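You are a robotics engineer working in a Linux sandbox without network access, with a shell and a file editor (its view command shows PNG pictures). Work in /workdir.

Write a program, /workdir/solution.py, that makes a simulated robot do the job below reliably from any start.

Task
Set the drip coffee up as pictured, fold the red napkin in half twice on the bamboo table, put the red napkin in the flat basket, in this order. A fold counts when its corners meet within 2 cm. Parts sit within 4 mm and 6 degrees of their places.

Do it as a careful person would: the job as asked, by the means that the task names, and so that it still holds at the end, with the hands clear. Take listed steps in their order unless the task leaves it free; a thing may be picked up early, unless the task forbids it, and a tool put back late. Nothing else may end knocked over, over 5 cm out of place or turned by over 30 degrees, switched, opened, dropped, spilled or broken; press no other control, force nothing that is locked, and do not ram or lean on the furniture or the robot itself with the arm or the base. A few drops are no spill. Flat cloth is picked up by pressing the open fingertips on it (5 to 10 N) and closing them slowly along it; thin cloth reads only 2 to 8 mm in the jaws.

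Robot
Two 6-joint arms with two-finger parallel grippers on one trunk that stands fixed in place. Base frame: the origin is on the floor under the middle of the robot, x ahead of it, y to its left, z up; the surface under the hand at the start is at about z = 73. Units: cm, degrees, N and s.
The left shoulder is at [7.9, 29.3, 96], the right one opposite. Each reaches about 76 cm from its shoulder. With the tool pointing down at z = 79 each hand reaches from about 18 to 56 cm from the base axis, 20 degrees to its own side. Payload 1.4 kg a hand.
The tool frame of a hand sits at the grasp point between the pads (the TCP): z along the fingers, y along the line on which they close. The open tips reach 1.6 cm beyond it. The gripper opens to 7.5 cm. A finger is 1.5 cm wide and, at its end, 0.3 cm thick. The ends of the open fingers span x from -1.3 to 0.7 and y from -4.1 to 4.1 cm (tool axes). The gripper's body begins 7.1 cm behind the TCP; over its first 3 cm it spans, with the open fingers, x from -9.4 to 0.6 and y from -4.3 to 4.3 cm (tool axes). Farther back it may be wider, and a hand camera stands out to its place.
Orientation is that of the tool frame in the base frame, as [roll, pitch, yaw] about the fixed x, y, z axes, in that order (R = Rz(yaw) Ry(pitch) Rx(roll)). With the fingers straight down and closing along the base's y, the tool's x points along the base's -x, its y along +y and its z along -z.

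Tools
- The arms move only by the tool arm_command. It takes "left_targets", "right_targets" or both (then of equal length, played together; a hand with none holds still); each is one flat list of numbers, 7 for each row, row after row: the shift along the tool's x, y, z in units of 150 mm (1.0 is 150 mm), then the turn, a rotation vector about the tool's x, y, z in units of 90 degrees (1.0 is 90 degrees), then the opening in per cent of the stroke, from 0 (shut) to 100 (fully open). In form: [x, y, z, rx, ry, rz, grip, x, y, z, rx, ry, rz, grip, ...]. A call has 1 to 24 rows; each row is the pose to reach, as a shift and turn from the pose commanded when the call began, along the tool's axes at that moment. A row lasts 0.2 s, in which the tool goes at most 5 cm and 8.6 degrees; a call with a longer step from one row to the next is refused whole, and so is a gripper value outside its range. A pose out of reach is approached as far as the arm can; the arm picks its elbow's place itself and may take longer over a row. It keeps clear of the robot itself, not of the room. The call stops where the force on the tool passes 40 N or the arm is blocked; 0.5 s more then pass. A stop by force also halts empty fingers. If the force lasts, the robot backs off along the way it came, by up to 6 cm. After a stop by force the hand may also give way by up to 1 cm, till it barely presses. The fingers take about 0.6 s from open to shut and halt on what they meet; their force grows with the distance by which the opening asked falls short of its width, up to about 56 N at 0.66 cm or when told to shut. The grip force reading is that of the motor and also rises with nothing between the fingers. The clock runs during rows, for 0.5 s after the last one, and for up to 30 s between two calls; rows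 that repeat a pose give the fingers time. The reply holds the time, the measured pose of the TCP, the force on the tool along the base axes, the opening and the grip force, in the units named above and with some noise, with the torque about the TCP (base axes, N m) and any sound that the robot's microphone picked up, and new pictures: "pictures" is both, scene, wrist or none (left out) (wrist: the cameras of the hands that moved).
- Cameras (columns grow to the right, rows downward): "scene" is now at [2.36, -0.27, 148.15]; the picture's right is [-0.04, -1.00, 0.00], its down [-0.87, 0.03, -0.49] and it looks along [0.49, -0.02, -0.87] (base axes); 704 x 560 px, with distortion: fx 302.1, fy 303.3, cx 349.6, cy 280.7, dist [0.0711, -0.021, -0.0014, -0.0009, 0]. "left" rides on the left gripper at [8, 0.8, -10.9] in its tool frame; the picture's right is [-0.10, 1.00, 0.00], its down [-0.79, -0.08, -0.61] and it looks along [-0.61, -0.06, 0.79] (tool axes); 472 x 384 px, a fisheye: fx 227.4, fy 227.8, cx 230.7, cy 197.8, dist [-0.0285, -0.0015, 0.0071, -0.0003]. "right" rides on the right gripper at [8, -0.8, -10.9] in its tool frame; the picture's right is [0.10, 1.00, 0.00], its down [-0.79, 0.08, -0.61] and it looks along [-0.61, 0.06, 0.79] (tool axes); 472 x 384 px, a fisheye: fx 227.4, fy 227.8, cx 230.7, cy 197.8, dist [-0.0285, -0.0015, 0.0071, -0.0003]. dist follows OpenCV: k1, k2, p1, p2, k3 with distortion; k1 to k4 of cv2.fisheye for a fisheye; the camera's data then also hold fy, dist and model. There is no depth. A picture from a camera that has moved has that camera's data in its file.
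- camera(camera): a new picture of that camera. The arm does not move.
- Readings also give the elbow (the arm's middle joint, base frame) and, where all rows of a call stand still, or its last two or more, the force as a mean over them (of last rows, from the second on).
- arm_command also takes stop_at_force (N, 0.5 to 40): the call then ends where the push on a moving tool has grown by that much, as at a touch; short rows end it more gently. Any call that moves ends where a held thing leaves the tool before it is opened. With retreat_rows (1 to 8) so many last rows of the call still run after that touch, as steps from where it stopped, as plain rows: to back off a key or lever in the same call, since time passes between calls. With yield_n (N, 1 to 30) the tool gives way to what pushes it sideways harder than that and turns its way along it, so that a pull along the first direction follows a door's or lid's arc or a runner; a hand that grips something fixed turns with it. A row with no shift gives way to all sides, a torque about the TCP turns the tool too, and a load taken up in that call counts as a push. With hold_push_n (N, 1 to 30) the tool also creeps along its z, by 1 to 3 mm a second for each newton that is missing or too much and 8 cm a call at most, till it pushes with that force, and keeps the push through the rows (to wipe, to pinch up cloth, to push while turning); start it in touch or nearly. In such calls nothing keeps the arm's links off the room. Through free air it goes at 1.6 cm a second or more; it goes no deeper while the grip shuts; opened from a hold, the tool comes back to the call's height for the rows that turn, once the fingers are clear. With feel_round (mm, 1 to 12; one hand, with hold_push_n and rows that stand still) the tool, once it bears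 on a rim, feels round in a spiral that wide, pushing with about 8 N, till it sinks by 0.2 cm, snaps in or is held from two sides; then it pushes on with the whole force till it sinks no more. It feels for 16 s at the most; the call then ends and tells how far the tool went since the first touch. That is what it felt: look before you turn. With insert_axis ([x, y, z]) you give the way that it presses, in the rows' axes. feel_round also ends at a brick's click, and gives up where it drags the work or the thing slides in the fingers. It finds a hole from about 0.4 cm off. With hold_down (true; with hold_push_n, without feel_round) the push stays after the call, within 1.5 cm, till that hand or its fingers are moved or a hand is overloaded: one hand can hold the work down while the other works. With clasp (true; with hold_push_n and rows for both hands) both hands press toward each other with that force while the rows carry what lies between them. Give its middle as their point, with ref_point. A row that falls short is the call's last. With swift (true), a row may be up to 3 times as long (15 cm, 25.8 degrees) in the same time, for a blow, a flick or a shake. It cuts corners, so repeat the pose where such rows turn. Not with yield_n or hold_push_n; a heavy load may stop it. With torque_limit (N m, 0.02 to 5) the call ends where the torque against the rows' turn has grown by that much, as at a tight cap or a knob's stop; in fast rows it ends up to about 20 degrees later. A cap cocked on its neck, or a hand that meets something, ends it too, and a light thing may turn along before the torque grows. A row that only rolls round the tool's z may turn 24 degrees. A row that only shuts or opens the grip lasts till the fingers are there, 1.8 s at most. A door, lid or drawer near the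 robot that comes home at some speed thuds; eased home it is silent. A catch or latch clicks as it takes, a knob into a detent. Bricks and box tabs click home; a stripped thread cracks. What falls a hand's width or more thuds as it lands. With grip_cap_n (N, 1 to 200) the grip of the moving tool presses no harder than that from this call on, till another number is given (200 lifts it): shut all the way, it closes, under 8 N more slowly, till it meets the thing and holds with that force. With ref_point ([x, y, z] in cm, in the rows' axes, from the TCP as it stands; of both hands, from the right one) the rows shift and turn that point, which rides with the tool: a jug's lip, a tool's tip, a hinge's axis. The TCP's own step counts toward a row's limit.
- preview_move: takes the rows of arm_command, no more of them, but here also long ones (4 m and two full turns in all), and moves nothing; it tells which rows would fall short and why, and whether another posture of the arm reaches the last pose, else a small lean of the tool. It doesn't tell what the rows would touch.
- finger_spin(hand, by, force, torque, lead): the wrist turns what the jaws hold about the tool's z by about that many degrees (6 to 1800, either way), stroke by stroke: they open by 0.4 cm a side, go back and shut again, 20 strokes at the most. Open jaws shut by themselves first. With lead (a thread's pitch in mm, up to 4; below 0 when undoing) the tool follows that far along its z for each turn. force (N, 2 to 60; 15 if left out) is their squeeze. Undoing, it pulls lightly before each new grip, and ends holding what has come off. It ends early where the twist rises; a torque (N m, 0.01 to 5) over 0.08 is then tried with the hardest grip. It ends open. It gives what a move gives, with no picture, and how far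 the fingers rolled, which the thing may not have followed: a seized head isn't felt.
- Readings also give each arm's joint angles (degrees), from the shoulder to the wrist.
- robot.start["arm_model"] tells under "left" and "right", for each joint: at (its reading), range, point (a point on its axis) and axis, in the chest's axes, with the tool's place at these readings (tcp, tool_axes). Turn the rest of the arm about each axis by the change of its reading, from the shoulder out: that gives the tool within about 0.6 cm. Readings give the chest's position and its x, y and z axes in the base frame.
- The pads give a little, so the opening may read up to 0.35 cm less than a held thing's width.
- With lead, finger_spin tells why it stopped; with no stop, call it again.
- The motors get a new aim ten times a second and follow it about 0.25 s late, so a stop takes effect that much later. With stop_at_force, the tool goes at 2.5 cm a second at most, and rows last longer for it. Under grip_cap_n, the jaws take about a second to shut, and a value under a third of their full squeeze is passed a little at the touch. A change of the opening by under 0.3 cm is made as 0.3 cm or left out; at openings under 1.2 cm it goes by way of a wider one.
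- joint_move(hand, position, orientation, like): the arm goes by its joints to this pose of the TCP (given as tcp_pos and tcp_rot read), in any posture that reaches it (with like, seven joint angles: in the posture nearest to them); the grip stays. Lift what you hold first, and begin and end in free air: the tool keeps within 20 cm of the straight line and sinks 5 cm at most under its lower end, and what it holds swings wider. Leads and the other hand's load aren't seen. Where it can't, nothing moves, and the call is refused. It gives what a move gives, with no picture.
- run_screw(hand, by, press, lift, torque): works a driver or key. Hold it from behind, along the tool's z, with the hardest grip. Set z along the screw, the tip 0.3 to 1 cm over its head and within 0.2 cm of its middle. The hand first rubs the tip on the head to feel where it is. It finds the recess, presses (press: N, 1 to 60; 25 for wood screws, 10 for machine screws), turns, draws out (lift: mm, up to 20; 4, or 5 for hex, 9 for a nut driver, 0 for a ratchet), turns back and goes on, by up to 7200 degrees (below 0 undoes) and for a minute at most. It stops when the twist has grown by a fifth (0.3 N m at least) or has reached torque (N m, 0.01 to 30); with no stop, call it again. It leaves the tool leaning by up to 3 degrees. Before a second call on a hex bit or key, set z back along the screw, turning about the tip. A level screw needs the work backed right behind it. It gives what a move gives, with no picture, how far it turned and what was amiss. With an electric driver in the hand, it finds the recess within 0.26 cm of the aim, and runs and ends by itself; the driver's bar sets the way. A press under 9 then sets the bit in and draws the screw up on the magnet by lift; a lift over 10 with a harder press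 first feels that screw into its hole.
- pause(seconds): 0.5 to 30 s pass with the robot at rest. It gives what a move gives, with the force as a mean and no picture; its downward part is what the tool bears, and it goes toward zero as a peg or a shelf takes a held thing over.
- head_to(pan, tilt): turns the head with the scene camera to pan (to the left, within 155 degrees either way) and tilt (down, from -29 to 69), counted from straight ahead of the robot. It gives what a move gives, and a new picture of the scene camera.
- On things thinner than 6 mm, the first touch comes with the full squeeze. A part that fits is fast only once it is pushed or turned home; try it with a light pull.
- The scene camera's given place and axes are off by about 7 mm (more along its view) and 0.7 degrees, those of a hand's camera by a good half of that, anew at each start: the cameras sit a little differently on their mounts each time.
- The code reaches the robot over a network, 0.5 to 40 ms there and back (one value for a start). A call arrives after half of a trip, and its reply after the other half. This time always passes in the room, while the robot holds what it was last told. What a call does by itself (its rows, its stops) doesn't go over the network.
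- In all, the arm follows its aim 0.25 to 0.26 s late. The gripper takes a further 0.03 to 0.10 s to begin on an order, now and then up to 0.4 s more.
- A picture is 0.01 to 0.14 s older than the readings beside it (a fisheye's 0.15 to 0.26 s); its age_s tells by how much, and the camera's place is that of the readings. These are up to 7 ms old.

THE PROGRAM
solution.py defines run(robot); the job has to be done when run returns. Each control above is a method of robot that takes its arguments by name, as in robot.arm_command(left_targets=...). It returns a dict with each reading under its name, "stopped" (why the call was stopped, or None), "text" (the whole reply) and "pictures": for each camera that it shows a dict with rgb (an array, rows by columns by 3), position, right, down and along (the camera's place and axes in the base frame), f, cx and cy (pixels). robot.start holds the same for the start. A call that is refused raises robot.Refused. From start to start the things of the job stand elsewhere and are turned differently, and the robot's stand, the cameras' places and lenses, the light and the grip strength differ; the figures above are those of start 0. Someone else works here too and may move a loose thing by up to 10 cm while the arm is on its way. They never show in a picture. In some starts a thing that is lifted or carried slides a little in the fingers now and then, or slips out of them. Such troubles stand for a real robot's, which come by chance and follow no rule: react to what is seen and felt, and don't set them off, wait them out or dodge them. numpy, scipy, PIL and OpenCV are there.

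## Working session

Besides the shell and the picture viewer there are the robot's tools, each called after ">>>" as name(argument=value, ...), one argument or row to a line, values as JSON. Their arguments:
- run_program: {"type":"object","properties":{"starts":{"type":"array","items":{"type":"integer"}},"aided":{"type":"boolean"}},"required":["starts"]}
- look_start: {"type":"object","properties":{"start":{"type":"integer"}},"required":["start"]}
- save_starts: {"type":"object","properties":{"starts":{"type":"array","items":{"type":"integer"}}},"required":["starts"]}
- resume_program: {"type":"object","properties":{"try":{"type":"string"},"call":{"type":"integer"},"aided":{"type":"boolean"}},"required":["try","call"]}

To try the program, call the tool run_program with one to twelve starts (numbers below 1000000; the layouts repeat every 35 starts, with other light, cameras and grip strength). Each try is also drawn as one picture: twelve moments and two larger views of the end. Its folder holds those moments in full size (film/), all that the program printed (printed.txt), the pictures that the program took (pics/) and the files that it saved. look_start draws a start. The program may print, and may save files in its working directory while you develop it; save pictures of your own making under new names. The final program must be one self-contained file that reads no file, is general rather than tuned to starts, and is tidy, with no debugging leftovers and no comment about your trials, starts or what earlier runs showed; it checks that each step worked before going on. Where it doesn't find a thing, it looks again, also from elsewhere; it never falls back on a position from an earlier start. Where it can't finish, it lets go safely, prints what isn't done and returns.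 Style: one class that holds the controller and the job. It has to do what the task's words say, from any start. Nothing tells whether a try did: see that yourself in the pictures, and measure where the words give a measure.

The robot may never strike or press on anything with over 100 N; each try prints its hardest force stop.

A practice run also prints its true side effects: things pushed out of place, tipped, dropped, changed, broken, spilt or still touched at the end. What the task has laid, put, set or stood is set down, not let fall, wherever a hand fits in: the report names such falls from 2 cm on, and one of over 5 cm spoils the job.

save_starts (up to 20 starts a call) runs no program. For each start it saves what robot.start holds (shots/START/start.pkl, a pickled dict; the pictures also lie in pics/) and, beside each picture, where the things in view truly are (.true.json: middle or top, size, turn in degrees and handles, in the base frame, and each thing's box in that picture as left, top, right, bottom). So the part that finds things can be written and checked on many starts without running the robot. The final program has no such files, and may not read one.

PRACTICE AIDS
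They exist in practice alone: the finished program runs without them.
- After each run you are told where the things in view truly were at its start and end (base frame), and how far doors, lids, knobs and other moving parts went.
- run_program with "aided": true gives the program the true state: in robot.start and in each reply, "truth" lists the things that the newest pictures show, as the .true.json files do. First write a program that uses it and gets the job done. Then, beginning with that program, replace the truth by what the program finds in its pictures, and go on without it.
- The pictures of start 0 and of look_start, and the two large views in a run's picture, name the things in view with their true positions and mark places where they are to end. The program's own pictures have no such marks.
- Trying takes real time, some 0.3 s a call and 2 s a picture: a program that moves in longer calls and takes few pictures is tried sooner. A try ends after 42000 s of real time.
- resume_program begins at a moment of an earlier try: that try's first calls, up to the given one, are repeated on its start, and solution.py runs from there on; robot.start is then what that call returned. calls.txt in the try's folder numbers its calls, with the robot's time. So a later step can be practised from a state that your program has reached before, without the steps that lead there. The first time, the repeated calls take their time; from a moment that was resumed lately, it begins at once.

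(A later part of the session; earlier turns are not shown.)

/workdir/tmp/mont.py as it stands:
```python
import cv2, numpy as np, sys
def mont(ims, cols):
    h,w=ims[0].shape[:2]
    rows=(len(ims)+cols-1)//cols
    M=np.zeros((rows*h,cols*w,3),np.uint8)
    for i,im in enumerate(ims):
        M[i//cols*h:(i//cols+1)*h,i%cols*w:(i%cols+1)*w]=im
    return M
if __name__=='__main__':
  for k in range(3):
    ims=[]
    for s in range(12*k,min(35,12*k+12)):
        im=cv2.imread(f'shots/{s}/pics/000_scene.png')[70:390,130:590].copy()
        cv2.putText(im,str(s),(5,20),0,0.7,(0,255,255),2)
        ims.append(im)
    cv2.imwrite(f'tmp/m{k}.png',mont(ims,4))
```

View /workdir/tmp/a.png

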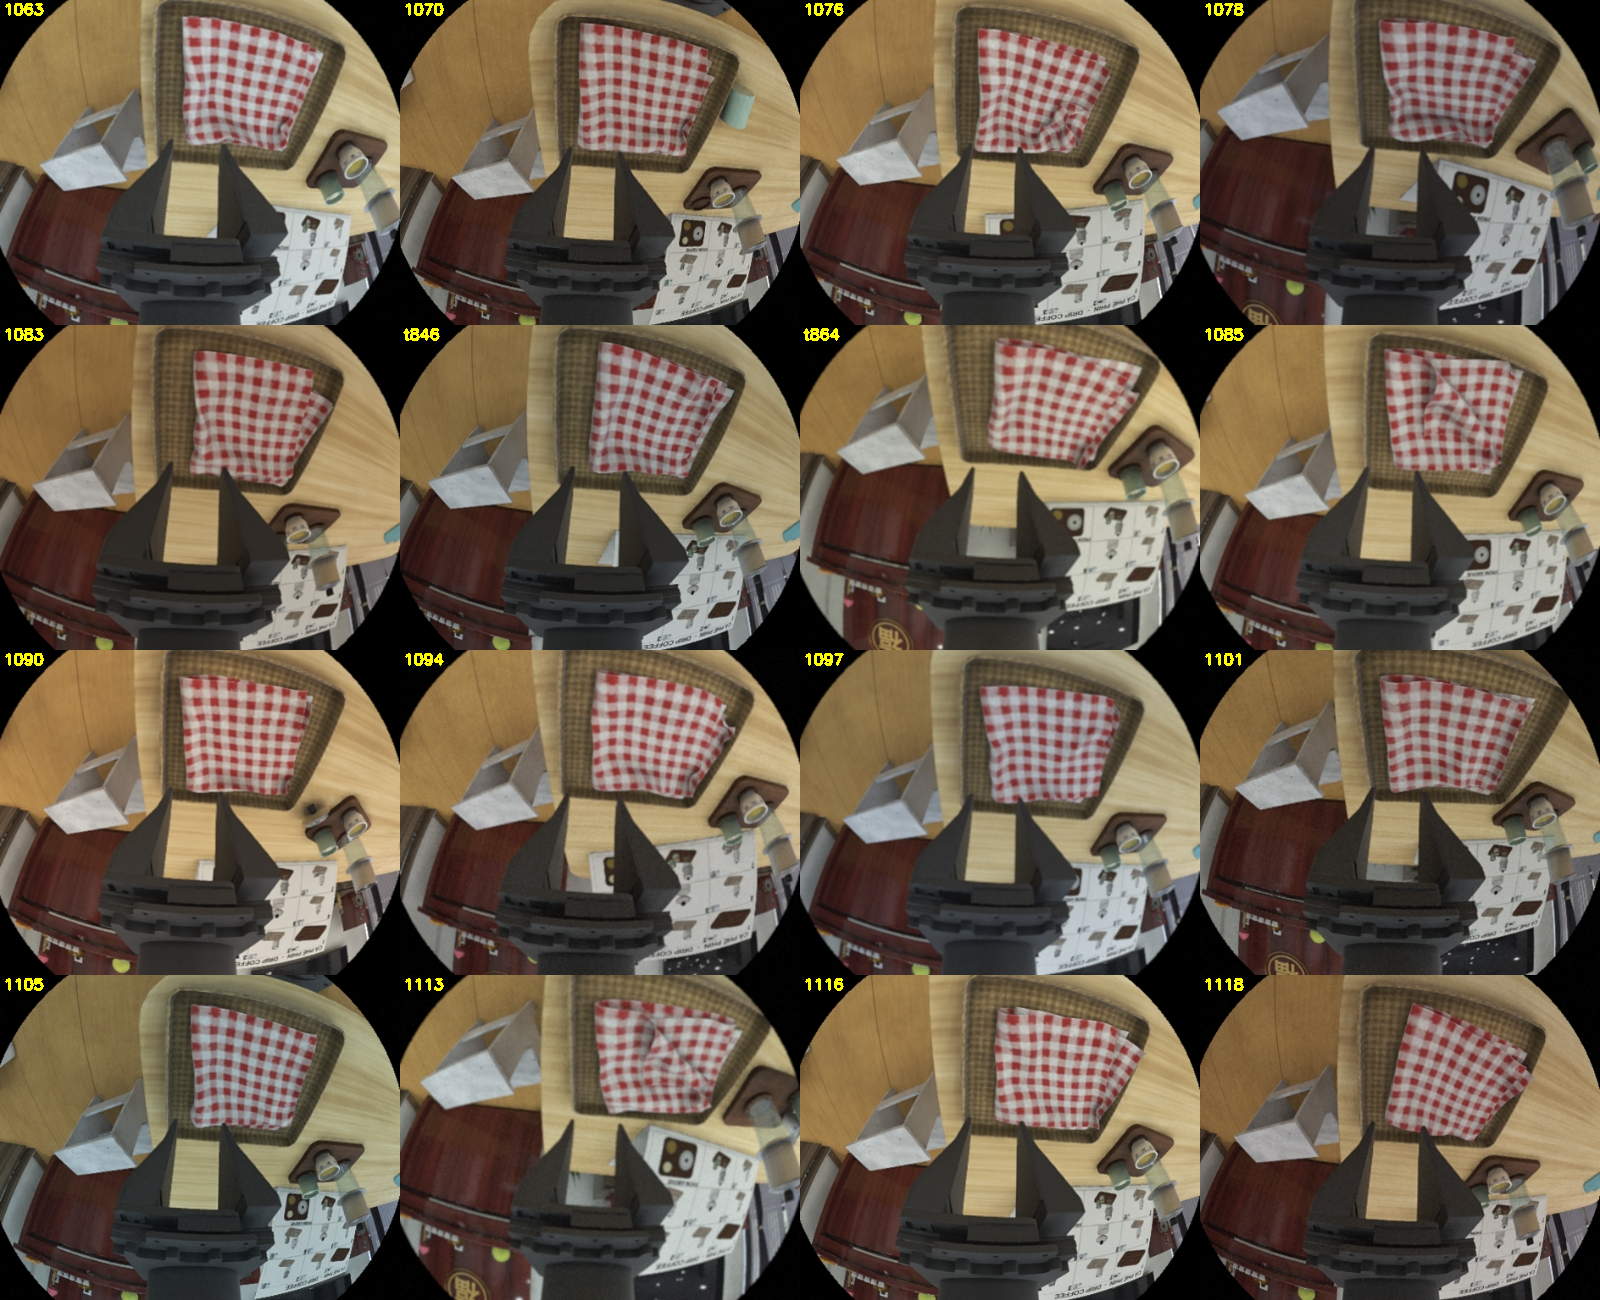

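```bash
cd /workdir && for d in runs/048_* runs/049_* runs/042_* runs/038_*; do echo "$(basename $d) $(grep -h '^>>\|^FAILED\|^COFFEE' $d/out.txt | cut -c1-48 | tr '\n' '|' | cut -c1-330) $(grep -o ' t[0-9]* ' $d/out.txt | tail -1)"; done; cat src/60_coffee.py
```

```text
048_start1051 COFFEE DONE at call 102|>> Done.|  t523 
048_start1053 COFFEE DONE at call 102|>> Done.|  t542 
048_start1058 >> the tumbler slipped out of the fingers|>> not found: tumbler|>> not found: tumbler|>> not found: tumbler|>> not found: tumbler|>> not found: tumbler|FAILED place tumbler|>> the phin does not sit in its place|>> the phin has been moved|>> the phin has been moved|>> the phin has been moved|>> the phin does not sit in its place|  t906 
048_start1060 COFFEE DONE at call 111|>> Done.|  t559 
048_start1061 >> the tea has been moved|COFFEE DONE at call 106|>> Done.|  t563 
048_start1063 >> the pot slipped out of the fingers|COFFEE DONE at call 128|>> Done.|  t620 
048_start1070 >> the pot slipped out of the fingers|>> not found: pot, server|>> not found: pot|>> not found: pot|>> not found: pot|>> not found: pot|FAILED place pot|COFFEE DONE at call 175|>> Done.|  t765 
048_start1076 COFFEE DONE at call 99|>> the napkin's corner is not where it was|>> Done.|  t616 
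048_start1078 >> the phin does not sit in its place|>> the phin does not sit in its place|>> there is no room to handle the tea|>> there is no room to handle the tea|>> there is no room to handle the tea|>> there is no room to handle the tea|>> there is no room to handle the tea|>> not found: tea|FAILED place tea|COFFEE DONE at call 216|>> th  t869 
048_start1083 >> the phin slipped out of the fingers|COFFEE DONE at call 147|>> the fingers did not catch both of the napkin'|>> the fingers did not catch both of the napkin'|>> Done.|  t733 
048_start846 COFFEE DONE at call 114|>> Done.|  t567 
048_start864 COFFEE DONE at call 129|>> Done.|  t599 
049_start1085 COFFEE DONE at call 140|>> Done.|  t620 
049_start1087 >> the tumbler has been moved|COFFEE DONE at call 123|>> the fingers did not catch both of the napkin'|>> the fingers did not catch both of the napkin'|>>                                              |  t700 
049_start1090 COFFEE DONE at call 144|>> Done.|  t641 
049_start1092 >> the tumbler has been moved|>> the phin slipped out of the fingers|COFFEE DONE at call 157|>>                                              |  t703 
049_start1094 COFFEE DONE at call 104|>> Done.|  t565 
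049_start1097 COFFEE DONE at call 99|>> Done.|  t532 
049_start1101 >> the fingers missed the phin|COFFEE DONE at call 149|>> Done.|  t631 
049_start1105 COFFEE DONE at call 109|>> Done.|  t558 
049_start1108 COFFEE DONE at call 179|>>                                              |  t703 
049_start1113 >> the tea does not sit in its place|>> there is no room to handle the tea|>> there is no room to handle the tea|>> the fingers missed the tea|FAILED place tea|COFFEE DONE at call 152|>> Done.|  t664 
049_start1116 COFFEE DONE at call 123|>> Done.|  t579 
049_start1118 COFFEE DONE at call 149|>> Done.|  t675 
042_start840 >> the lid has been moved|COFFEE DONE at call 158|>> Done.|  t727 
042_start843 COFFEE DONE at call 98|>> Done.|  t567 
042_start846 >> the pot is not between the fingers|>> the pot is not between the fingers|>> the pot is not between the fingers|>> the pot is not between the fingers|>> the pot is not between the fingers|>> the pot is not between the fingers|FAILED place pot|COFFEE DONE at call 136|>> the fingers did not catch the napkin|>> Done.|  t731 
042_start849 COFFEE DONE at call 107|>> Done.|  t660 
042_start852 COFFEE DONE at call 114|>> the napkin does not lie in the basket|>> Not done: putting the napkin in the basket|  t593 
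042_start853 COFFEE DONE at call 108|>> Done.|  t568 
042_start854 COFFEE DONE at call 106|>> Done.|  t596 
042_start858 >> the tumbler has been moved|COFFEE DONE at call 122|>> Done.|  t637 
042_start861 COFFEE DONE at call 96|>> Done.|  t601 
042_start864 >> the server is not between the fingers|>> the server is not between the fingers|>> the server is not between the fingers|>> the server has been moved|>> the server has been moved|>> the server has been moved|FAILED make_room|>> the pot does not sit in its place|>> there is no room to handle the pot|>> there is no room to handl  t862 
042_start869 >> the phin has been moved|COFFEE DONE at call 123|>> Done.|  t686 
042_start874 COFFEE DONE at call 111|>> Done.|  t575 
038_start770 COFFEE DONE at call 152|>> the fingers did not catch the napkin|>> Done.|  t708 
038_start772 COFFEE DONE at call 117|>> the napkin does not lie in the basket|>> Not done: putting the napkin in the basket|  t546 
038_start773 COFFEE DONE at call 115|>> the fingers did not catch the napkin|>> the napkin does not lie in the basket|>> Not done: putting the napkin in the basket|  t582 
038_start776 COFFEE DONE at call 103|>> Done.|  t483 
038_start777 >> the tumbler has been moved|COFFEE DONE at call 136|>> Done.|  t568 
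038_start778 >> the lid does not go into its place|COFFEE DONE at call 193|>> the napkin does not lie in the basket|>> Not done: putting the napkin in the basket|  t728 
038_start779 COFFEE DONE at call 110|>> the napkin does not lie in the basket|>> Not done: putting the napkin in the basket|  t509 
038_start783 COFFEE DONE at call 105|>> Done.|  t505 
038_start786 COFFEE DONE at call 98|>> the napkin does not lie in the basket|>> Not done: putting the napkin in the basket|  t514 
038_start792 COFFEE DONE at call 146|>> the napkin does not lie in the basket|>> Not done: putting the napkin in the basket|  t611 
038_start796 >> the phin slipped out of the fingers|>> the phin has been moved|>> the phin slipped out of the fingers|COFFEE DONE at call 139|>> the napkin does not lie in the basket|>> Not done: putting the napkin in the basket|  t555 
038_start799 >> the phin slipped out of the fingers|>> the press is not between the fingers|COFFEE DONE at call 149|>> Done.|  t632 

    # ------------------------------------------------------------ the coffee

    def off_seat(self, name, aside=(0, 0, 0)):
        """A part's distance from its place, or from a spot aside of it, level and in height, and its tilt."""
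        miss = invert(shift(*aside) @ seat(name, self.poses())) @ self.pose(name)
        return norm(miss[:2, 3]), miss[2, 3], np.degrees(np.arccos(min(miss[2, 2], 1)))

    def sunk(self, name):
        """Whether the press has dipped into the cup, where little of it shows."""
        if name != 'press' or 'phin' not in self.anchor:
            return False
        level, height, _ = self.off_seat(name)
        return level < 1.5 and height < STACKING[name][2] + 0.8

    def between_pads(self, hand, name, x):
        held = invert(self.tool(hand, x)) @ self.pose(name, x)
        return np.array([carry(held, [0, 0, GRIPS[name][1] + 1])[1] / 0.06, held[1, 2] / np.radians(0.7)])

    def holds(self, hand, width):
        return abs(self.reading[hand + '_finger_gap'] - width) < 0.7

    def withdraw(self, hand, rise, **options):
        """Draws a hand back from a thing: upward, and along the fingers where they lean."""
        start = self.tool(hand)
        back = -start[:3, 2] * [1, 1, 0]
        self.go(hand, shift(*(back * rise * 0.7)) @ shift(z=rise) @ start, speed=1.5, **options)

    def sighted(self, name, hand):
        """Whether a thing is where it is thought to be; if the hand's last picture missed it, it looks from higher up."""
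        if name in self.missed:
            self.go(hand, shift(z=6) @ self.tool(hand), speed=2.0, look=True)
        return name not in self.missed

    def grasp(self, name, hand, grip, width, above):
        """Comes down on a thing and closes the fingers on it; grip gives the hand's pose from the thing's."""
        def goal(rise=0.0):
            return shift(z=rise) @ grip(self.pose(name))

        self.park('left' if hand == 'right' else 'right')
        planned = self.pose(name)[:3, 3]
        self.travel(hand, goal(above), gap=opening(width), look=True)
        if not self.sighted(name, hand) or norm(self.pose(name)[:3, 3] - planned) > 1.5:
            raise RuntimeError(f'the {name} has been moved')
        self.go(hand, goal(above), goal(0.3), speed=1.5, look=True)
        for _ in range(5):
            if (abs(goal() - self.tool(hand))[:3, 3] < [0.2, 0.2, 0.3]).all():
                break
            self.nudge(hand, goal(), look=True)
        if norm((goal() - self.tool(hand))[:3, 3]) > 0.7:
            raise RuntimeError(f'the {name} is not between the fingers')
        self.fingers(hand, width + 0.5, 2, grip_cap_n=GRIP_FORCE)
        self.fingers(hand, 0, 1, grip_cap_n=GRIP_FORCE)
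        if not self.holds(hand, width):
            raise RuntimeError(f'the fingers missed the {name}')

    def take(self, name, hand, lean, yaw):
        """Grips a part and lifts it a little."""
        width, height = GRIPS[name]
        self.grasp(name, hand, lambda pose: grip_pose(name, pose[:3, 3], yaw, lean), width, HEIGHTS[name] - height + 3)
        self.origin = self.pose(name)[:3, 3], yaw
        self.forget(name, 1, [0.15, 0.15, 0.03, 1.5, 1.5, 0])
        self.learn(lambda x: self.between_pads(hand, name, x), hand, name)
        self.hand_over(name, hand)
        self.go(hand, shift(z=2) @ self.tool(hand), speed=1.0, look=True)

    def holding_at(self, hand, foot, yaw):
        """The hand's pose that has the held part upright at foot."""
        back = invert(self.load(hand)[1])
        return shift(*foot) @ turn(2, yaw + 90 - heading(back[:2, 1])) @ back

    def let_go(self, name, hand, rest):
        """Opens the fingers on a part that should come to rest at the given pose, and looks at it."""
        self.fingers(hand, GRIPS[name][0] + 0.5, 3)
        self.put(name, rest, [0.12, 0.12, 0.1, 1.5, 1.5, 0])
        self.missed.discard(name)
        self.fingers(hand, min(GRIPS[name][0] + 1.3, STROKE), 2, look=True)
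        self.withdraw(hand, HEIGHTS[name] - GRIPS[name][1] + 2, look=True)

    def set_down(self, name, hand, yaw):
        """Brings the held part over its place, lowers it in and lets go.

        The hand's camera tells least how far away the part is, so further tries aim a little nearer and farther.
        """
        depth, aside = STACKING[name][2], np.zeros(3)

        def over(rise):
            return self.holding_at(hand, seat(name, self.poses())[:3, 3] + aside + [0, 0, rise], yaw)

        def step(rise, wiggle=0.0):
            for support in supports(name):
                self.loosen(support, 0.02 + wiggle / 5, 0.15)
            self.nudge(hand, over(rise), wiggle, look=True)
            return self.off_seat(name, aside)[:2]

        self.travel(hand, over(depth + 2), supports(name), speed=2.0, look=True)
        if 'server' in self.missed:
            self.survey()
            self.travel(hand, over(depth + 2), supports(name), speed=2.0, look=True)
        for attempt, farther in enumerate((0, -0.2, 0.2, 0, -0.4, 0.4)):
            aside = farther * turn(2, yaw)[:3, 0]
            level, height, _ = self.off_seat(name, aside)
            for _ in range(7):
                if level < 0.1 and depth + 0.15 < height < depth + 1.0:
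                    break
                level, height = step(max(depth + 0.6, height - 0.7))
            stalls = 0
            while height > (0.5 if name == 'press' else 0.15) and stalls < (1 if height < 0.3 else 3):
                before = height
                level, height = step(max(height - 0.9, -0.2), (0.2 + 0.04 * attempt) * stalls)
                stalls += height > before - 0.12
            if height < max(0.35, depth / 4):
                break
            self.go(hand, shift(z=max(depth + 1 - height, 0.8)) @ self.tool(hand), speed=0.7, look=True)
        else:
            raise RuntimeError(f'the {name} does not go into its place')
        self.let_go(name, hand, seat(name, self.poses()))

    def stand(self, name, hand, foot, yaw):
        """Stands a held part on a free spot."""
        self.travel(hand, self.holding_at(hand, foot + [0, 0, 1.5], yaw), speed=2.0, look=True)
        for _ in range(5):
            if self.pose(name)[2, 3] > foot[2] + 0.15:
                self.nudge(hand, self.holding_at(hand, foot, yaw), look=True)
        self.let_go(name, hand, shift(*self.pose(name)[:2, 3], foot[2]))

    def set_aside(self, name):
        foot, hand, lean, yaw_up, yaw_down = plan_aside(name, self.poses(), self.cloth, self.edge)
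        self.take(name, hand, lean, yaw_up)
        self.stand(name, hand, foot, yaw_down)

    def slide_server(self, way, hand, width, grip):
        """Grips a ring of the empty server and slides it over the table."""
        self.grasp('server', hand, lambda pose: pose @ grip, width, 4)
        self.put('server', way[-1], [0.8, 0.8, 0.02, 0.1, 0.1, 5])
        self.go(hand, *(pose @ grip for pose in way[1:]), speed=0.7)
        self.fingers(hand, opening(width))
        self.withdraw(hand, 4, look=True)
        self.survey()

    def make_room(self):
        """Brings the empty server's rings within easy reach; the part nearest to it may have to give way."""
        for _ in range(3):
            poses = self.poses()
            merit = seating_merit(poses)
            slide = plan_slide(poses, self.cloth, merit + 0.6 if merit > 0 else 2) if merit < 3.3 else None
            if slide:
                self.slide_server(*slide)
            elif merit > 0:
                return
            else:
                self.set_aside(min(STACKING, key=lambda name: norm((poses[name] - poses['server'])[:3, 3])))
        if seating_merit(self.poses()) < 0:
            raise RuntimeError('the server is out of reach')

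    def place(self, name):
        def plan():
            return plan_part(name, self.poses(), seat(name, self.poses())[:3, 3])

        merit, hand, lean, yaw_up, yaw_down = plan()
        if merit < 0:
            self.set_aside(name)
            merit, hand, lean, yaw_up, yaw_down = plan()
        if merit < 0:
            raise RuntimeError(f'there is no room to handle the {name}')
        self.take(name, hand, lean, yaw_up)
        self.set_down(name, hand, yaw_down)
        if not self.sighted(name, hand) or (np.abs(self.off_seat(name)) > [0.4, 0.4, 5]).any():
            raise RuntimeError(f'the {name} does not sit in its place')
        self.placed.append(name)
```

```bash
cd /workdir && cat src/40_plan.py
```

```text
# ---------------------------------------------------------------- room to move

# The coffee in the card's order: each part's support, its height on it, and how deep it dips in.
STACKING = {'tumbler': ('server', BOARD, 0.7), 'phin': ('tumbler', 7.25, 0.55), 'press': ('phin', 1.95, 4.15),
            'lid': ('phin', 5.4, 0.7), 'pot': ('server', BOARD, 0.7), 'tea': ('server', BOARD, 0.7)}
# How each part is held: its width in the jaws and the height of the fingertips on it.
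GRIPS = {'tumbler': (5.5, 5.2), 'phin': (5.4, 3.5), 'press': (1.2, 2.7), 'lid': (1.45, 1.8),
         'pot': (4.1, 2.3), 'tea': (4.6, 2.3)}
PAD = np.array([-0.35, 0, 0.9])
TIPS = np.array([0.2, 0, TIP])
GRIP_FORCE = 35
LEANS = range(10, 57, 4)
# Flat things as rounded boxes: corner radius, bottom, top and half the straight lengths.
SLABS = {'server': [(2.07, 0, RING_TOP, 6.4, 4.7)], 'basket': [(1.5, 0, 2.4, 8.5, 8.5)],
         'napkin': [(0.1, 0, 0.1, 15, 15)], 'card': [(0.1, 0, 31, 5, 28)], 'table': [(0.1, -30, 0, 200, 200)]}
CARD = shift(8.3) @ turn(1, 28) @ shift(5)  # it leans back, close behind the server
HAND_BALLS = np.array([[x, y, -8.2, r] for x, r in ((-0.6, 1.3), (-4.4, 1.3), (-6.4, 1.5), (-8.4, 2.0)) for y in (-3.9, -2, 0, 2, 3.9)]
                      + [[-4.4, 0, z, 3.3] for z in (-12, -17, -22)]
                      + [[8.7, 0.8, -12.2, 2.3], [8.7, -0.8, -12.2, 2.3], [5, 0, -13, 1.3], [2, 0, -13, 1.3]])
FINGER_BALLS = np.array([[0.7 - r - share * (2 - 2 * r + 0.86 * (TIP - z)), r, z, r] for share in (0, 0.5, 1)
                         for z, r in ((1.4, 0.2), (0, 0.3), (-1.5, 0.45), (-3, 0.75), (-4.5, 1.1), (-6, 1.3))])


def opening(width):
    return min(width + 2.2, STROKE)


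def seat(name, poses):
    support, height, _ = STACKING[name]
    return poses[support] @ shift(*SEATS.get(name, (0, 0))[:2], height)


def supports(name):
    return {STACKING[name][0]} | supports(STACKING[name][0]) if name in STACKING else set()


def grip_pose(name, foot, yaw, lean):
    """The tool's pose for holding a part that stands upright at foot."""
    pose = tool_pose([0, 0, 0], yaw, lean)
    axis, lowest = carry(pose, PAD), carry(pose, [0.5, 0, TIP])
    return shift(*(foot - [axis[0], axis[1], lowest[2] - GRIPS[name][1]])) @ pose


def tips_pose(spot, yaw, lean, roll=0.0):
    """The tool's pose with its fingertips at a spot; a roll tilts it sideways."""
    return shift(*spot) @ turn(2, yaw) @ turn(0, roll) @ turn(1, 180 - lean) @ shift(*-TIPS)


def distance(balls, name, pose):
    """The least distance of balls (x, y, z, radius in the last axis) from a thing."""
    points = carry(invert(pose), balls[..., :3])
    least = np.inf
    for radius, bottom, top, *straight in BODIES.get(name) or SLABS[name]:
        out = norm(np.maximum(abs(points[..., :2]) - (straight or 0), 0), axis=-1) - radius
        up = np.maximum(points[..., 2] - top, bottom - points[..., 2])
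        gap = np.hypot(np.maximum(out, 0), np.maximum(up, 0)) + np.minimum(np.maximum(out, up), 0)
        least = min(least, (gap - balls[..., 3]).min())
    return least


def clearance(tools, gap, poses, spared=(), load=None):
    """The least distance of the hand from the things, over the given tool poses.

    load is a held part's name and pose in the tool. It and the fingers' ends may touch the spared things.
    """
    fingers = np.vstack([(FINGER_BALLS + [0, gap / 2, 0, 0]) * [1, side, 1, 1] for side in (1, -1)])
    ends, body = fingers[fingers[:, 2] > -2], np.vstack([fingers[fingers[:, 2] <= -2], HAND_BALLS])
    if load:
        rim = [[r * np.cos(a), r * np.sin(a), z] for r, bottom, top in BODIES[load[0]] for z in (bottom, top)
               for a in np.arange(10) * np.pi / 5]
        ends = np.vstack([ends, np.column_stack([carry(load[1], rim), np.zeros(len(rim))])])
    balls = np.vstack([body, ends])
    balls = np.array([np.column_stack([carry(tool, balls[:, :3]), balls[:, 3]]) for tool in tools])
    return min(distance(balls[:, :len(body)] if name in spared else balls, name, pose)
               for name, pose in poses.items() if not (load and name == load[0]))


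def outward(hand, point):
    """The level direction from a shoulder to a point."""
    way = np.array([point[0] - 6, point[1] + 30 * SIDE[hand], 0])
    return way / norm(way)


def best_yaw(hand, name, foot, lean, poses, spared, rise):
    """The merit and the yaw of the best way to come down on a part's place by rise."""
    options = [(-np.inf, 0.0)]
    for swing in range(-90, 91, 10):
        yaw = heading(outward(hand, foot)) + swing
        tools = [shift(z=z) @ grip_pose(name, foot, yaw, lean) for z in (0, rise / 2, rise)]
        slack = min(leeway(hand, tools[0]), leeway(hand, tools[2]))
        if slack > 2:
            room = clearance(tools, opening(GRIPS[name][0]), poses, spared)
            merit = min(room, 1.2) * 2 + min(room, 3) * 0.3 + min(slack, 10) / 8 - abs(swing) / 150
            options.append((merit - 10 * (room < 0.4), yaw))
    return max(options)


def plan_part(name, poses, foot, leans=LEANS):
    """The best merit, hand, lean, and yaws for taking a part and setting it at foot; the merit is over 0 if it can be done."""
    others = {other: pose for other, pose in poses.items() if other != name}
    plans = []
    for hand, lean in itertools.product(SIDE, leans):
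        down, yaw_down = best_yaw(hand, name, foot, lean, others, supports(name), STACKING[name][2] + 1)
        if down > -5:
            up, yaw_up = best_yaw(hand, name, poses[name][:3, 3], lean, others, supports(name), 4)
            plans.append((min(up, down) + 0.2 * max(up, down) - abs(lean) / 50, hand, lean, yaw_up, yaw_down))
    return max(plans, default=(-np.inf, None, 0, 0, 0))


def seating_merit(poses):
    """The merit of the hardest place to come down on, when the parts are set up in their order."""
    poses, merits = dict(poses), []
    for name in STACKING:
        del poses[name]
        merits.append(max(best_yaw(hand, name, seat(name, poses)[:3, 3], lean, poses, supports(name), 2)[0]
                          for hand, lean in itertools.product(SIDE, LEANS)))
        poses[name] = seat(name, poses)
    return min(merits)


def free_spots(poses, cloth, edge):
    """Spots on the table within easy reach that keep off the things and the cloth, the roomiest first."""
    spots = np.array(list(itertools.product(np.arange(max(edge + 5, 30), 53, 2), range(-40, 10, 2), [TABLE])))
    rooms = [min(norm(cloth - spot, axis=1).min(), distance(np.append(spot, 5), 'server', poses['server']),
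                 *(distance(np.append(spot, 0), name, pose) for name, pose in poses.items() if name in RINGS)) for spot in spots]
    return [spots[i] for i in np.argsort(rooms)[::-1] if rooms[i] > 4.5]


def plan_aside(name, poses, cloth, edge):
    """A free spot for a part, and the hand, lean and yaws for bringing it there."""
    others = {other: pose for other, pose in poses.items() if other != name}
    for foot in free_spots(others, cloth, edge)[:5]:
        merit, *plan = plan_part(name, poses, foot, range(-22, 57, 8))
        if merit > 0:
            return foot, *plan
    raise RuntimeError(f'there is no room to handle the {name}')


def ring_grip(way, poses):
    """The merit, hand, width and pose in the server's frame of the best grip round a ring for sliding it along way."""
    grips = [(-np.inf,)]
    for (x, y, radius), hand, lean, swing in itertools.product(SEATS.values(), SIDE, range(16, 53, 6), range(-80, 81, 10)):
        foot, width = carry(way[0], [x, y, BOARD + 0.1]), 2 * (radius + RING_WALL)
        grip = invert(way[0]) @ tips_pose(foot, heading(outward(hand, foot)) + swing, lean)
        slack = min(leeway(hand, pose @ grip) for pose in way[::2])
        if slack > 3:
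            room = clearance([pose @ grip for pose in way], opening(width), poses, ['server'])
            grips.append((min(room, 1.2) - 0.7 - 10 * (room < 0.7) + min(slack, 10) / 20 - lean / 200, hand, width, grip))
    return max(grips, key=lambda grip: grip[0])


def plan_slide(poses, cloth, wanted):
    """A short way for the empty server to where its seating merit is over wanted, and a grip for it; or None."""
    outline = np.array([[x, y, 1] for x in np.linspace(-6.4, 6.4, 7) for y in np.linspace(-4.7, 4.7, 4)])
    others, ways = {name: pose for name, pose in poses.items() if name not in ('server', 'table')}, []
    for x, y, angle in itertools.product(range(-8, 1), range(-6, 7, 3), range(-78, 79, 13)):
        way = [shift(x * share, y * share) @ poses['server'] @ turn(2, angle * share) for share in np.linspace(0, 1, 5)]
        balls = np.array([np.column_stack([carry(pose, outline), np.full(len(outline), 2.07)]) for pose in way])
        if all(distance(balls[1:], name, pose) > min(1.0, distance(balls[0], name, pose)) for name, pose in others.items()) \
                and distance(np.column_stack([cloth, np.ones(len(cloth))]), 'server', way[-1]) > 0:
            big, pot, tea = (norm(carry(way[-1], [*ring[:2], 0])[:2] - [6, -30]) for ring in SEATS.values())
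            effort = 0.4 * np.hypot(x, y) + abs(angle) / 15 + 3 * (np.hypot(x, y) > 4.5 or abs(angle) > 30)
            ways.append((max(2 * max(pot + 1, tea - 1) - big, 64) + effort, len(ways), way))
    for _, _, way in sorted(ways)[:6]:
        if seating_merit({**poses, 'server': way[-1]}) > wanted:
            merit, *grip = ring_grip(way, poses)
            if merit > 0:
                return way, *grip
    return None


def steps_between(start, end, stride, angle):
    change = untwist(invert(start) @ end)
    return int(np.ceil(max(norm(change[:3]) / stride, norm(change[3:]) / angle, 1e-6)))


def plan_route(hand, hands, goal, gap, poses, spared=(), load=None):
    """Waypoints that rise, cross and come down, as low as the things allow; and their clearance."""
    def raised(pose, height, back):
        low, out = pose[2, 3], outward(hand, pose[:3, 3])
        pose = shift(*-back * out) @ shift(z=max(height - low, 0)) @ pose
        for _ in range(20):
            q = joints(hand, pose)
            step = (float(body_room(hand, q) < 2.5) - (q[2] < 30)) * out - [0, 0, q[3] > 85 and pose[2, 3] > low + 1]
            if not step.any():
                break
            pose = shift(*step) @ pose
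        return pose

    def apart(tools):
        return min(room_between({**hands, hand: tool}) for tool in tools)

    start = hands[hand]
    wanted = min(2.5, clearance([start, goal], gap, poses, spared, load) - 0.1)
    lowest, routes = max(start[2, 3], goal[2, 3]), []
    for height, (back, aside) in itertools.product(np.arange(lowest, max(lowest + 5, 103), 2), ((0, 0), (5, 0), (10, 0), (0, 10))):
        way = [start, raised(start, height, 0), raised(shift(y=-aside * SIDE[hand]) @ goal, height, back), goal]
        if back or aside:
            way.insert(3, raised(goal, min(height, goal[2, 3] + 4), 0))
        tools = [blend(a, b, share) for a, b in zip(way, way[1:])
                 for share in np.linspace(0, 1, steps_between(a, b, 1.5, 6) + 1)[1:]]
        over = [tool for tool in tools if min(norm((tool - end)[:2, 3]) for end in (start, goal)) > 1.5]
        room = min(clearance(tools, gap, poses, spared, load) - wanted,
                   clearance(over, gap, poses, (), load) - min(wanted, 1.5) if over else 0)
        room += min(0, min(leeway(hand, tool) for tool in tools) - 0.5)
        room += min(0, apart(tools[::2]) - min(2.5, apart([start, goal]) - 0.2))
        routes.append((room, way[1:]))
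        if room >= 0:
            break
    room, way = max(routes, key=lambda route: route[0])
    return way, room + wanted
```

```bash
cd /workdir/tmp && cat f36.py; grep -n '^>>' ../runs/049_start1113/out.txt; n=$(grep -n '^>> the tea does not sit' ../runs/049_start1113/out.txt | head -1 | cut -d: -f1); sed -n "$((n-62)),$((n+3))p" ../runs/049_start1113/out.txt | cut -c1-200
```

```text
# f36.py RUN_START name...: true place of things at each change
from rp import *
L=load(sys.argv[1].replace('_','_start'))
for name in sys.argv[2:]:
    last=None
    for e in L:
        t=e['state']['truth'].get(name)
        if t is None: continue
        c=np.array(t['centre'])
        if last is None or norm(c-last)>.4:
            r=e['state']['reading'] if 'reading' in e['state'] else {}
            print(name,e['i'],e['cam'],e['where'][-60:],c,t.get('yaw'),r.get('clock'),r.get('right_tcp_pos'),r.get('right_finger_gap'));last=c
231:>> the tea does not sit in its place
235:>> there is no room to handle the tea
237:>> there is no room to handle the tea
251:>> the fingers missed the tea
614:>> Done.
#103 t242 w1184 set_down>nudge l 6 [54.68  0.23 79.92] lag [-0.32  0.21 -0.22] F [-1.2, -0.4, -0.4] gap 4.05 30.7 
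  obs73 l  ser:73 tea:69 pot:65 bas?40/42  | pot off [0.04 0.18 1.06] tilt 0.1 ERR [ 0.02 -0.02 -0.29] ttilt 2
#104 t244 w1192 set_down>nudge l 3 [54.76  0.12 79.02] lag [-0.21  0.35 -0.5 ] F [-3.8, 2.3, -0.5] gap 4.05 30.8 
  obs74 l  ser:82 tea:76 pot:75 bas?41/54  | pot off [-0.06  0.05  1.32] tilt 0.1 ERR [-0.08 -0.04 -0.13] ttilt 2
#105 t245 w1200 set_down>nudge l 3 [54.7  -0.03 79.26] lag [-0.27  0.26 -0.52] F [-0.6, 0.7, -0.9] gap 4.05 30.9 
  obs75 l  ser:81 tea:76 pot:77 bas?38/52  | pot off [-0.01 -0.05  0.72] tilt 0.1 ERR [-0.04 -0.04 -0.13] ttilt 2
#106 t247 w1211 set_down>nudge l 6 [54.76 -0.14 78.65] lag [-0.21  0.23 -0.26] F [-0.8, 0.6, -1.2] gap 4.05 30.8 
  obs76 l  ser:76 tea:73 pot:86 bas?44/55  | pot off [ 0.24 -0.22  0.56] tilt 0.9 ERR [-0.11  0.01 -0.18] ttilt 3
#107 t249 w1223 set_down>nudge l 6 [55.   -0.3  78.48] lag [0.05 0.01 0.43] F [-0.2, 0.4, 2.2] gap 4.05 30.8 
  obs77 l  ser:81 tea:71 pot:86 bas?42/51  | pot off [ 0.24 -0.21  0.58] tilt 1.4 ERR [-0.13  0.03 -0.17] ttilt 4
#108 t251 w1237 set_down>nudge l 6 [54.99 -0.29 78.48] lag [ 0.28 -0.13  1.06] F [-0.9, 0.2, 2.0] gap 4.05 30.6 
  obs78 l  ser:84 tea:71 pot:68 bas:54/57  | pot off [ 0.22 -0.22  0.59] tilt 1.1 ERR [-0.11  0.05 -0.15] ttilt 3
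#109 t256 w1272 set_down>nudge l 24 [55.1  -0.37 78.48] lag [ 0.5  -0.3   1.12] F [-0.5, 0.4, 2.2] gap 4.05 30.7 
  obs79 l  ser:86 tea:78 pot:80 bas:55/55  | pot off [ 0.2  -0.2   0.61] tilt 0.7 ERR [-0.11  0.07 -0.14] ttilt 2
#110 t262 w1311 set_down>nudge l 24 [55.13 -0.43 78.51] lag [ 0.62 -0.45  1.13] F [-0.3, 0.4, 3.1] gap 4.05 29.8 
  obs80 l  ser:91 tea:76 pot:82 bas:53/53  | pot off [-0.37  0.2   0.64] tilt 0.8 ERR [-0.13  0.14 -0.1 ] ttilt 1
#111 t264 w1324 set_down l 8 [54.69 -0.1  78.55] lag [-0.43  0.36 -1.  ] F [0.2, 0.5, -1.0] gap 4.05 30.2 
  obs81 l  ser:90 tea:78 pot:78 bas:51/51  | pot off [-0.32  0.24  1.06] tilt 0.8 ERR [-0.18  0.17 -0.08] ttilt 1
#112 t265 w1332 set_down>nudge l 3 [54.77 -0.08 78.96] lag [-0.48  0.4  -1.13] F [-0.2, -0.6, -2.0] gap 4.05 30.1 
  obs82 l  ser:98 tea:76 pot:84 bas:52/52  | pot off [-0.25  0.13  1.22] tilt 0.4 ERR [-0.22  0.19 -0.03] ttilt 1
#113 t267 w1339 set_down>nudge l 3 [54.84 -0.16 79.11] lag [-0.41  0.37 -0.99] F [0.3, -0.2, -1.0] gap 4.05 30.6 
  obs83 l  ser:90 tea:78 pot:90 bas:54/54  | pot off [-0.04  0.05  0.98] tilt 0.3 ERR [-0.23  0.12 -0.07] ttilt 2
#114 t268 w1350 set_down>nudge l 6 [55.02 -0.24 78.86] lag [-0.3   0.16 -0.28] F [-0.3, 0.4, -0.1] gap 4.05 30.6 
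  obs84 l  ser:82 tea:78 pot:85 bas:56/56  | pot off [-0.17  0.19  0.2 ] tilt 0.3 ERR [-0.16  0.16 -0.04] ttilt 2
#115 t270 w1361 set_down>nudge l 6 [54.9  -0.12 78.09] lag [-0.26  0.23 -0.17] F [0.2, -0.9, 0.1] gap 4.05 30.8 
  obs85 l  ser:89 tea:76 pot:85 bas:54/54  | pot off [-0.14  0.22  0.02] tilt 0.2 ERR [-0.23  0.18 -0.12] ttilt 2
#116 t272 w1373 set_down>nudge l 3 [54.93 -0.11 77.91] lag [-0.28  0.25  0.06] F [-1.3, 0.9, 0.7] gap 4.05 30.2 
#117 t274 w1381 set_down>let_go>fingers l 5 [55.2  -0.31 78.01] lag [-0.03 -0.    0.15] F [0.2, 0.3, 0.3] gap 4.66 0.0 
  obs86 l  ser:81 tea:73 pot:81 bas:54/59  | pot off [-0.    0.06 -0.08] tilt 0.4 ERR [-0.07  0.01 -0.12] ttilt 0
#118 t275 w1388 set_down>let_go>fingers l 4 [55.25 -0.37 78.01] lag [-0.01 -0.01  0.15] F [-0.8, 0.5, 0.6] gap 5.46 0.2 
  obs87 l  ser:97 phi:54/50 tea:80 pot:78 bas?36/33  | pot off [ 0.    0.05 -0.06] tilt 0.8 ERR [-0.05 -0.01 -0.11] ttilt 0
#119 t278 w1398 set_down>let_go>withdraw l 8 [54.    0.49 81.85] lag [ 0.01  0.05 -0.5 ] F [2.1, -1.0, 0.0] gap 5.46 0.1 
  obs88 l  ser:85 phi:100 tea:77 pot?35/46 tum?31/31 bas:73  | tea off [-16.49 -12.4   -1.19] tilt 0.3 ERR [-0.    0.06 -0.04] ttilt 0
#120 t281 w1410 take>grasp>travel l 11 [ 45.39 -10.73  82.27] lag [ 0.01 -0.2   0.4 ] F [-0.2, 0.1, 0.6] gap 6.85 0.0 
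  obs89 l  ser:56/58 tea!47/52/58/64 pot?42/45 tum?21 bas:58/90  | tea off [-16.49 -12.42  -1.19] tilt 0.2 ERR [ 0.    0.04 -0.04] ttilt 0
#121 t283 w1421 take>grasp l 9 [ 45.06 -10.35  76.94] lag [-0.14  0.09  0.08] F [-0.1, 0.3, 0.5] gap 6.85 0.1 
#122 t285 w1427 take>grasp>fingers l 4 [ 45.15 -10.44  77.04] lag [-0.03 -0.02  0.2 ] F [-0.2, -0.6, -0.2] gap 5.25 0.0 
#123 t287 w1435 take>grasp>fingers l 3 [ 45.18 -10.46  77.06] lag [-0.   -0.02  0.21] F [-0.2, 0.6, 0.7] gap 4.54 33.5 
  obs90 l  ser:62 tea:45/63/63/0 pot:74 tum?11 bas:85  | tea off [-17.58 -11.33   0.12] tilt 1.1 ERR [-0.66  0.69  0.37] ttilt 2
#124 t289 w1447 take l 7 [ 44.8  -10.15  78.  ] lag [-0.44  0.4  -1.08] F [-0.2, 0.2, -0.2] gap 4.54 32.2 
  obs91 l  ser:60/86 tea:70 pot?29 tum?12  | tea off [-0.28  0.19  2.33] tilt 7.0 ERR [-0.06  0.58  0.16] ttilt 1
#126 t296 w1488 set_down>travel l 29 [61.97  1.8  80.24] lag [-0.32  0.29 -0.2 ] F [0.1, 0.6, -0.3] gap 4.54 32.2 
  obs92 l  ser?12 tea:64/62 pot?33/48  | tea off [-1.27  0.72  1.08] tilt 1.9 ERR [-0.8   0.86 -1.17] ttilt 8
#127 t299 w1503 set_down>nudge l 10 [61.27  1.86 79.  ] lag [-0.29  0.25 -0.2 ] F [0.1, -0.1, 0.6] gap 4.54 32.5 
  obs93 l  ser:53/57 tea:75 pot?13  | tea off [-1.35  0.53  0.83] tilt 1.2 ERR [ 0.39  0.19 -0.12] ttilt 9
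#128 t301 w1514 set_down>nudge l 6 [61.16  1.69 78.74] lag [0.45 0.04 1.43] F [-2.2, 0.4, 1.8] gap 4.54 32.6 
  obs94 l  ser:51/54 tea:57/66 pot?21  | tea off [-0.98  0.34  0.82] tilt 0.6 ERR [ 0.35  0.19 -0.13] ttilt 9
#129 t302 w1526 set_down>nudge l 3 [61.51  1.49 78.73] lag [0.21 0.02 1.09] F [0.3, -0.8, 3.8] gap 4.54 33.2 
  obs95 l  ser?12 tea:64/59 pot?7 tum?7 bas:52/73  | tea off [-0.34  0.1   1.89] tilt 1.0 ERR [0.63 0.05 0.94] ttilt 9
#130 t303 w1540 set_down>nudge l 3 [62.05  1.27 79.81] lag [ 0.66 -0.32  2.21] F [-0.8, 0.9, 3.0] gap 4.54 32.8 
#131 t304 w1551 set_down>nudge l 6 [61.27  1.6  78.67] lag [0. 0. 0.] F [0.0, 0.2, 0.6] gap 4.54 32.6 row 3 (row 3: the arm is stretched; short by 0.4 cm and 1.0 degrees)
  obs96 l  ser?28 tea:53/59 pot?10 tum?3 bas:57/76  | tea off [-0.    0.34  2.44] tilt 1.7 ERR [0.65 0.47 1.59] ttilt 10
#132 t306 w1567 set_down>nudge l 6 [62.36  1.49 80.37] lag [ 1.12 -0.56  3.12] F [-0.9, 1.3, 5.5] gap 4.54 32.6 
#133 t307 w1574 set_down>nudge l 7 [61.28  1.91 78.82] lag [0. 0. 0.] F [-1.1, 1.3, 1.7] gap 4.54 32.3 row 1 (row 1: the arm is stretched; short by 0.3 cm and 0.0 degrees)
#134 t309 w1586 set_down>nudge l 6 [60.17  2.08 76.1 ] lag [0. 0. 0.] F [-1.8, -0.2, 0.3] gap 4.54 32.3 row 5 (row 5: the arm is stretched; short by 0.3 cm and 0.0 degrees)
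#135 t311 w1597 set_down>let_go>fingers l 5 [60.68  1.89 76.83] lag [ 0.53 -0.19  0.71] F [1.3, -0.2, 0.0] gap 4.94 0.0 
  obs97 l  ser?40/38 tea?0  | tea off [0. 0. 0.] tilt 0.0 ERR [ 2.21 -0.15 -0.75] ttilt 10
#136 t312 w1610 set_down>let_go>fingers l 4 [60.62  2.06 76.35] lag [0.56 0.09 0.28] F [1.5, 0.0, 0.7] gap 5.94 0.1 
  obs98 l  ser?10 tea!16/20 pot?14 tum?16 bas?16  | tea off [0. 0. 0.] tilt 0.0 ERR [ 2.91 -0.15 -0.65] ttilt 24
#137 t315 w1624 set_down>let_go>withdraw l 8 [60.08  3.47 80.91] lag [ 0.06 -0.15  0.64] F [-4.0, 1.2, 0.1] gap 5.94 0.1 
  obs99 l  ser?20 phi?17 tea!19/21 pot:30/62 tum?32/43 bas:69  | tea off [-0.02 -0.01 -0.  ] tilt 0.0 ERR [ 2.9  -0.17 -0.65] ttilt 24
#138 t317 w1632 sighted l 7 [59.21  3.74 84.24] lag [-0.42  0.02 -1.52] F [2.4, -0.4, -0.8] gap 5.94 0.0 
>> the tea does not sit in its place
#139 t319 w1640 survey>park>travel l 8 [52.44  6.58 99.55] lag [-0.2  -0.34 -0.  ] F [3.3, -0.4, 1.8] gap 5.94 0.0 
#141 t324 w1653 survey>park>travel l 17 [ 22.27  41.05 100.06] lag [ 0.22 -0.08  0.05] F [0.4, -0.9, 0.2] gap 5.94 0.1 
  obs100 s  ser:95 phi:70 lid:100 tea:8/84 pot?36/34 tum:48/55 bas:92  | tea off [-0.97  0.06 -0.78] tilt 21.1 ERR [ 1.17  0.02 -1.58] ttilt 24
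```

```bash
cd /workdir/tmp && python3 rp.py 049_start1113 all 1 100 90 91 92 93 95 96 && cat g20.py && python3 g20.py 28 23 27 5 18 24 31 7 2>&1 | cut -c1-250; python3 f36.py 049_1113 'coffee server' 'milk pot' 'small tea cup' | cut -c1-170
```

```text
from plan2 import *
import core
NEW=core.HAND_BALLS.copy()
for k in map(int,sys.argv[1:]):
    P=dict(LY[k]);P.pop('napkin',None);P['table']=shift(z=TABLE);P['card']=shift(*P['server'][:3,3])@CARD
    s=''
    for old in (1,0):
        core.HAND_BALLS=NEW.copy()
        if old: core.HAND_BALLS[:20,3]=1.3
        m=seating_merit(P);Q=dict(P);s+=' || m %.1f'%m
        for n in STACKING:
            if n in('pot','tea'):
                r=plan_part(n,Q,seat(n,Q)[:3,3]);core_old=core.HAND_BALLS;core.HAND_BALLS=NEW
                c=clearance([grip_pose(n,seat(n,Q)[:3,3],r[4],r[2])],GRIPS[n][0]+1.3,{'lid':Q['lid']}) if r[1] else 0;core.HAND_BALLS=core_old
                s+=' %s %.1f %s l%d y%.0f lid%.1f'%(n,r[0],(r[1] or '-')[0],r[2],r[4],c)
            Q[n]=seat(n,Q)
    print(k,s,flush=True)
28  || m 2.8 pot 4.5 l l34 y-57 lid2.8 tea 2.6 l l50 y-35 lid1.1 || m 2.8 pot 4.5 l l34 y-57 lid2.8 tea 2.6 l l50 y-35 lid1.1
23  || m -11.0 pot -inf - l0 y0 lid0.0 tea -inf - l0 y0 lid0.0 || m -11.0 pot -inf - l0 y0 lid0.0 tea -inf - l0 y0 lid0.0
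27  || m 2.2 pot 4.3 r l38 y-37 lid2.9 tea 2.0 r l50 y-28 lid1.2 || m 2.2 pot 4.3 r l38 y-37 lid2.9 tea 2.0 r l50 y-28 lid1.2
5  || m -10.7 pot -inf - l0 y0 lid0.0 tea 4.2 r l42 y39 lid3.1 || m -10.7 pot -inf - l0 y0 lid0.0 tea 4.2 r l42 y39 lid3.1
18  || m 2.0 pot 1.9 r l50 y34 lid1.1 tea 4.1 r l38 y44 lid2.4 || m 2.0 pot 1.9 r l50 y34 lid1.1 tea 4.1 r l38 y44 lid2.4
24  || m 2.2 pot 2.0 r l50 y37 lid1.0 tea 4.1 r l42 y45 lid3.0 || m 2.2 pot 2.0 r l50 y37 lid1.0 tea 4.1 r l42 y45 lid3.0
31  || m 2.5 pot 2.4 r l46 y28 lid1.2 tea 4.3 r l34 y39 lid2.2 || m 2.5 pot 2.4 r l46 y28 lid1.2 tea 4.3 r l38 y29 lid2.4
7  || m 4.0 pot 4.0 r l10 y-8 lid1.8 tea 4.0 r l34 y50 lid1.8 || m 4.0 pot 4.0 r l10 y-8 lid1.8 tea 4.0 r l38 y50 lid2.6
coffee server 0 scene begin>find_napkin>survey [61.9 -2.4 73.9] 81.0 8.5 [21.92, -41.1, 100.19] 7.5
coffee server 4 right make_room>slide_server>withdraw [59.1 -5.  73.9] 104.0 40.4 [59.04, -10.38, 79.29] 7.5
milk pot 0 scene begin>find_napkin>survey [ 36.6 -14.9  75.3] -60.0 8.5 [21.92, -41.1, 100.19] 7.5
milk pot 70 left take [ 36.2 -14.3  76.2] -60.0 234.1 [21.26, -40.37, 99.92] 2.7
milk pot 71 left set_down>travel [53.8 -0.6 79.2] -47.0 240.5 [21.22, -40.38, 99.93] 2.7
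milk pot 72 left set_down>nudge [54.4 -0.9 78.7] -47.0 242.5 [21.22, -40.38, 99.93] 2.7
milk pot 73 left set_down>nudge [54.4 -1.1 77.8] -46.0 243.8 [21.22, -40.38, 99.93] 2.7
milk pot 75 left set_down>nudge [54.4 -1.3 77.3] -47.0 247.0 [21.22, -40.38, 99.94] 2.7
milk pot 82 left set_down>nudge [54.4 -1.3 77.7] -46.0 266.6 [21.22, -40.4, 99.95] 2.7
milk pot 84 left set_down>nudge [54.4 -1.2 76.7] -46.0 270.4 [21.22, -40.4, 99.95] 2.7
milk pot 97 left set_down>let_go>fingers [54.1 -1.5 76.5] -42.0 312.4 [21.21, -40.42, 99.97] 2.7
small tea cup 0 scene begin>find_napkin>survey [ 44.9 -11.9  75.1] -92.0 8.5 [21.92, -41.1, 100.19] 7.5
small tea cup 90 left take [ 44.5 -11.5  76. ] -92.0 288.6 [21.21, -40.41, 99.96] 2.7
small tea cup 91 left set_down>travel [61.1  0.4 78.4] -113.0 295.7 [21.21, -40.41, 99.97] 2.7
small tea cup 93 left set_down>nudge [59.7  0.9 77.2] -114.0 300.6 [21.21, -40.41, 99.97] 2.7
small tea cup 94 left set_down>nudge [60.1  0.7 77.2] -114.0 301.8 [21.21, -40.41, 99.97] 2.7
small tea cup 96 left set_down>nudge [60.7  0.4 77.1] -114.0 306.2 [21.21, -40.41, 99.97] 2.7
small tea cup 97 left set_down>let_go>fingers [59.   0.6 77. ] -117.0 312.4 [21.21, -40.42, 99.97] 2.7
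small tea cup 98 left set_down>let_go>withdraw [58.3  0.6 76.9] -118.0 314.6 [21.21, -40.42, 99.97] 2.7
small tea cup 108 scene find_napkin>survey [58.1  1.4 76.7] -116.0 360.8 [21.22, -40.42, 100.01] 2.7
```

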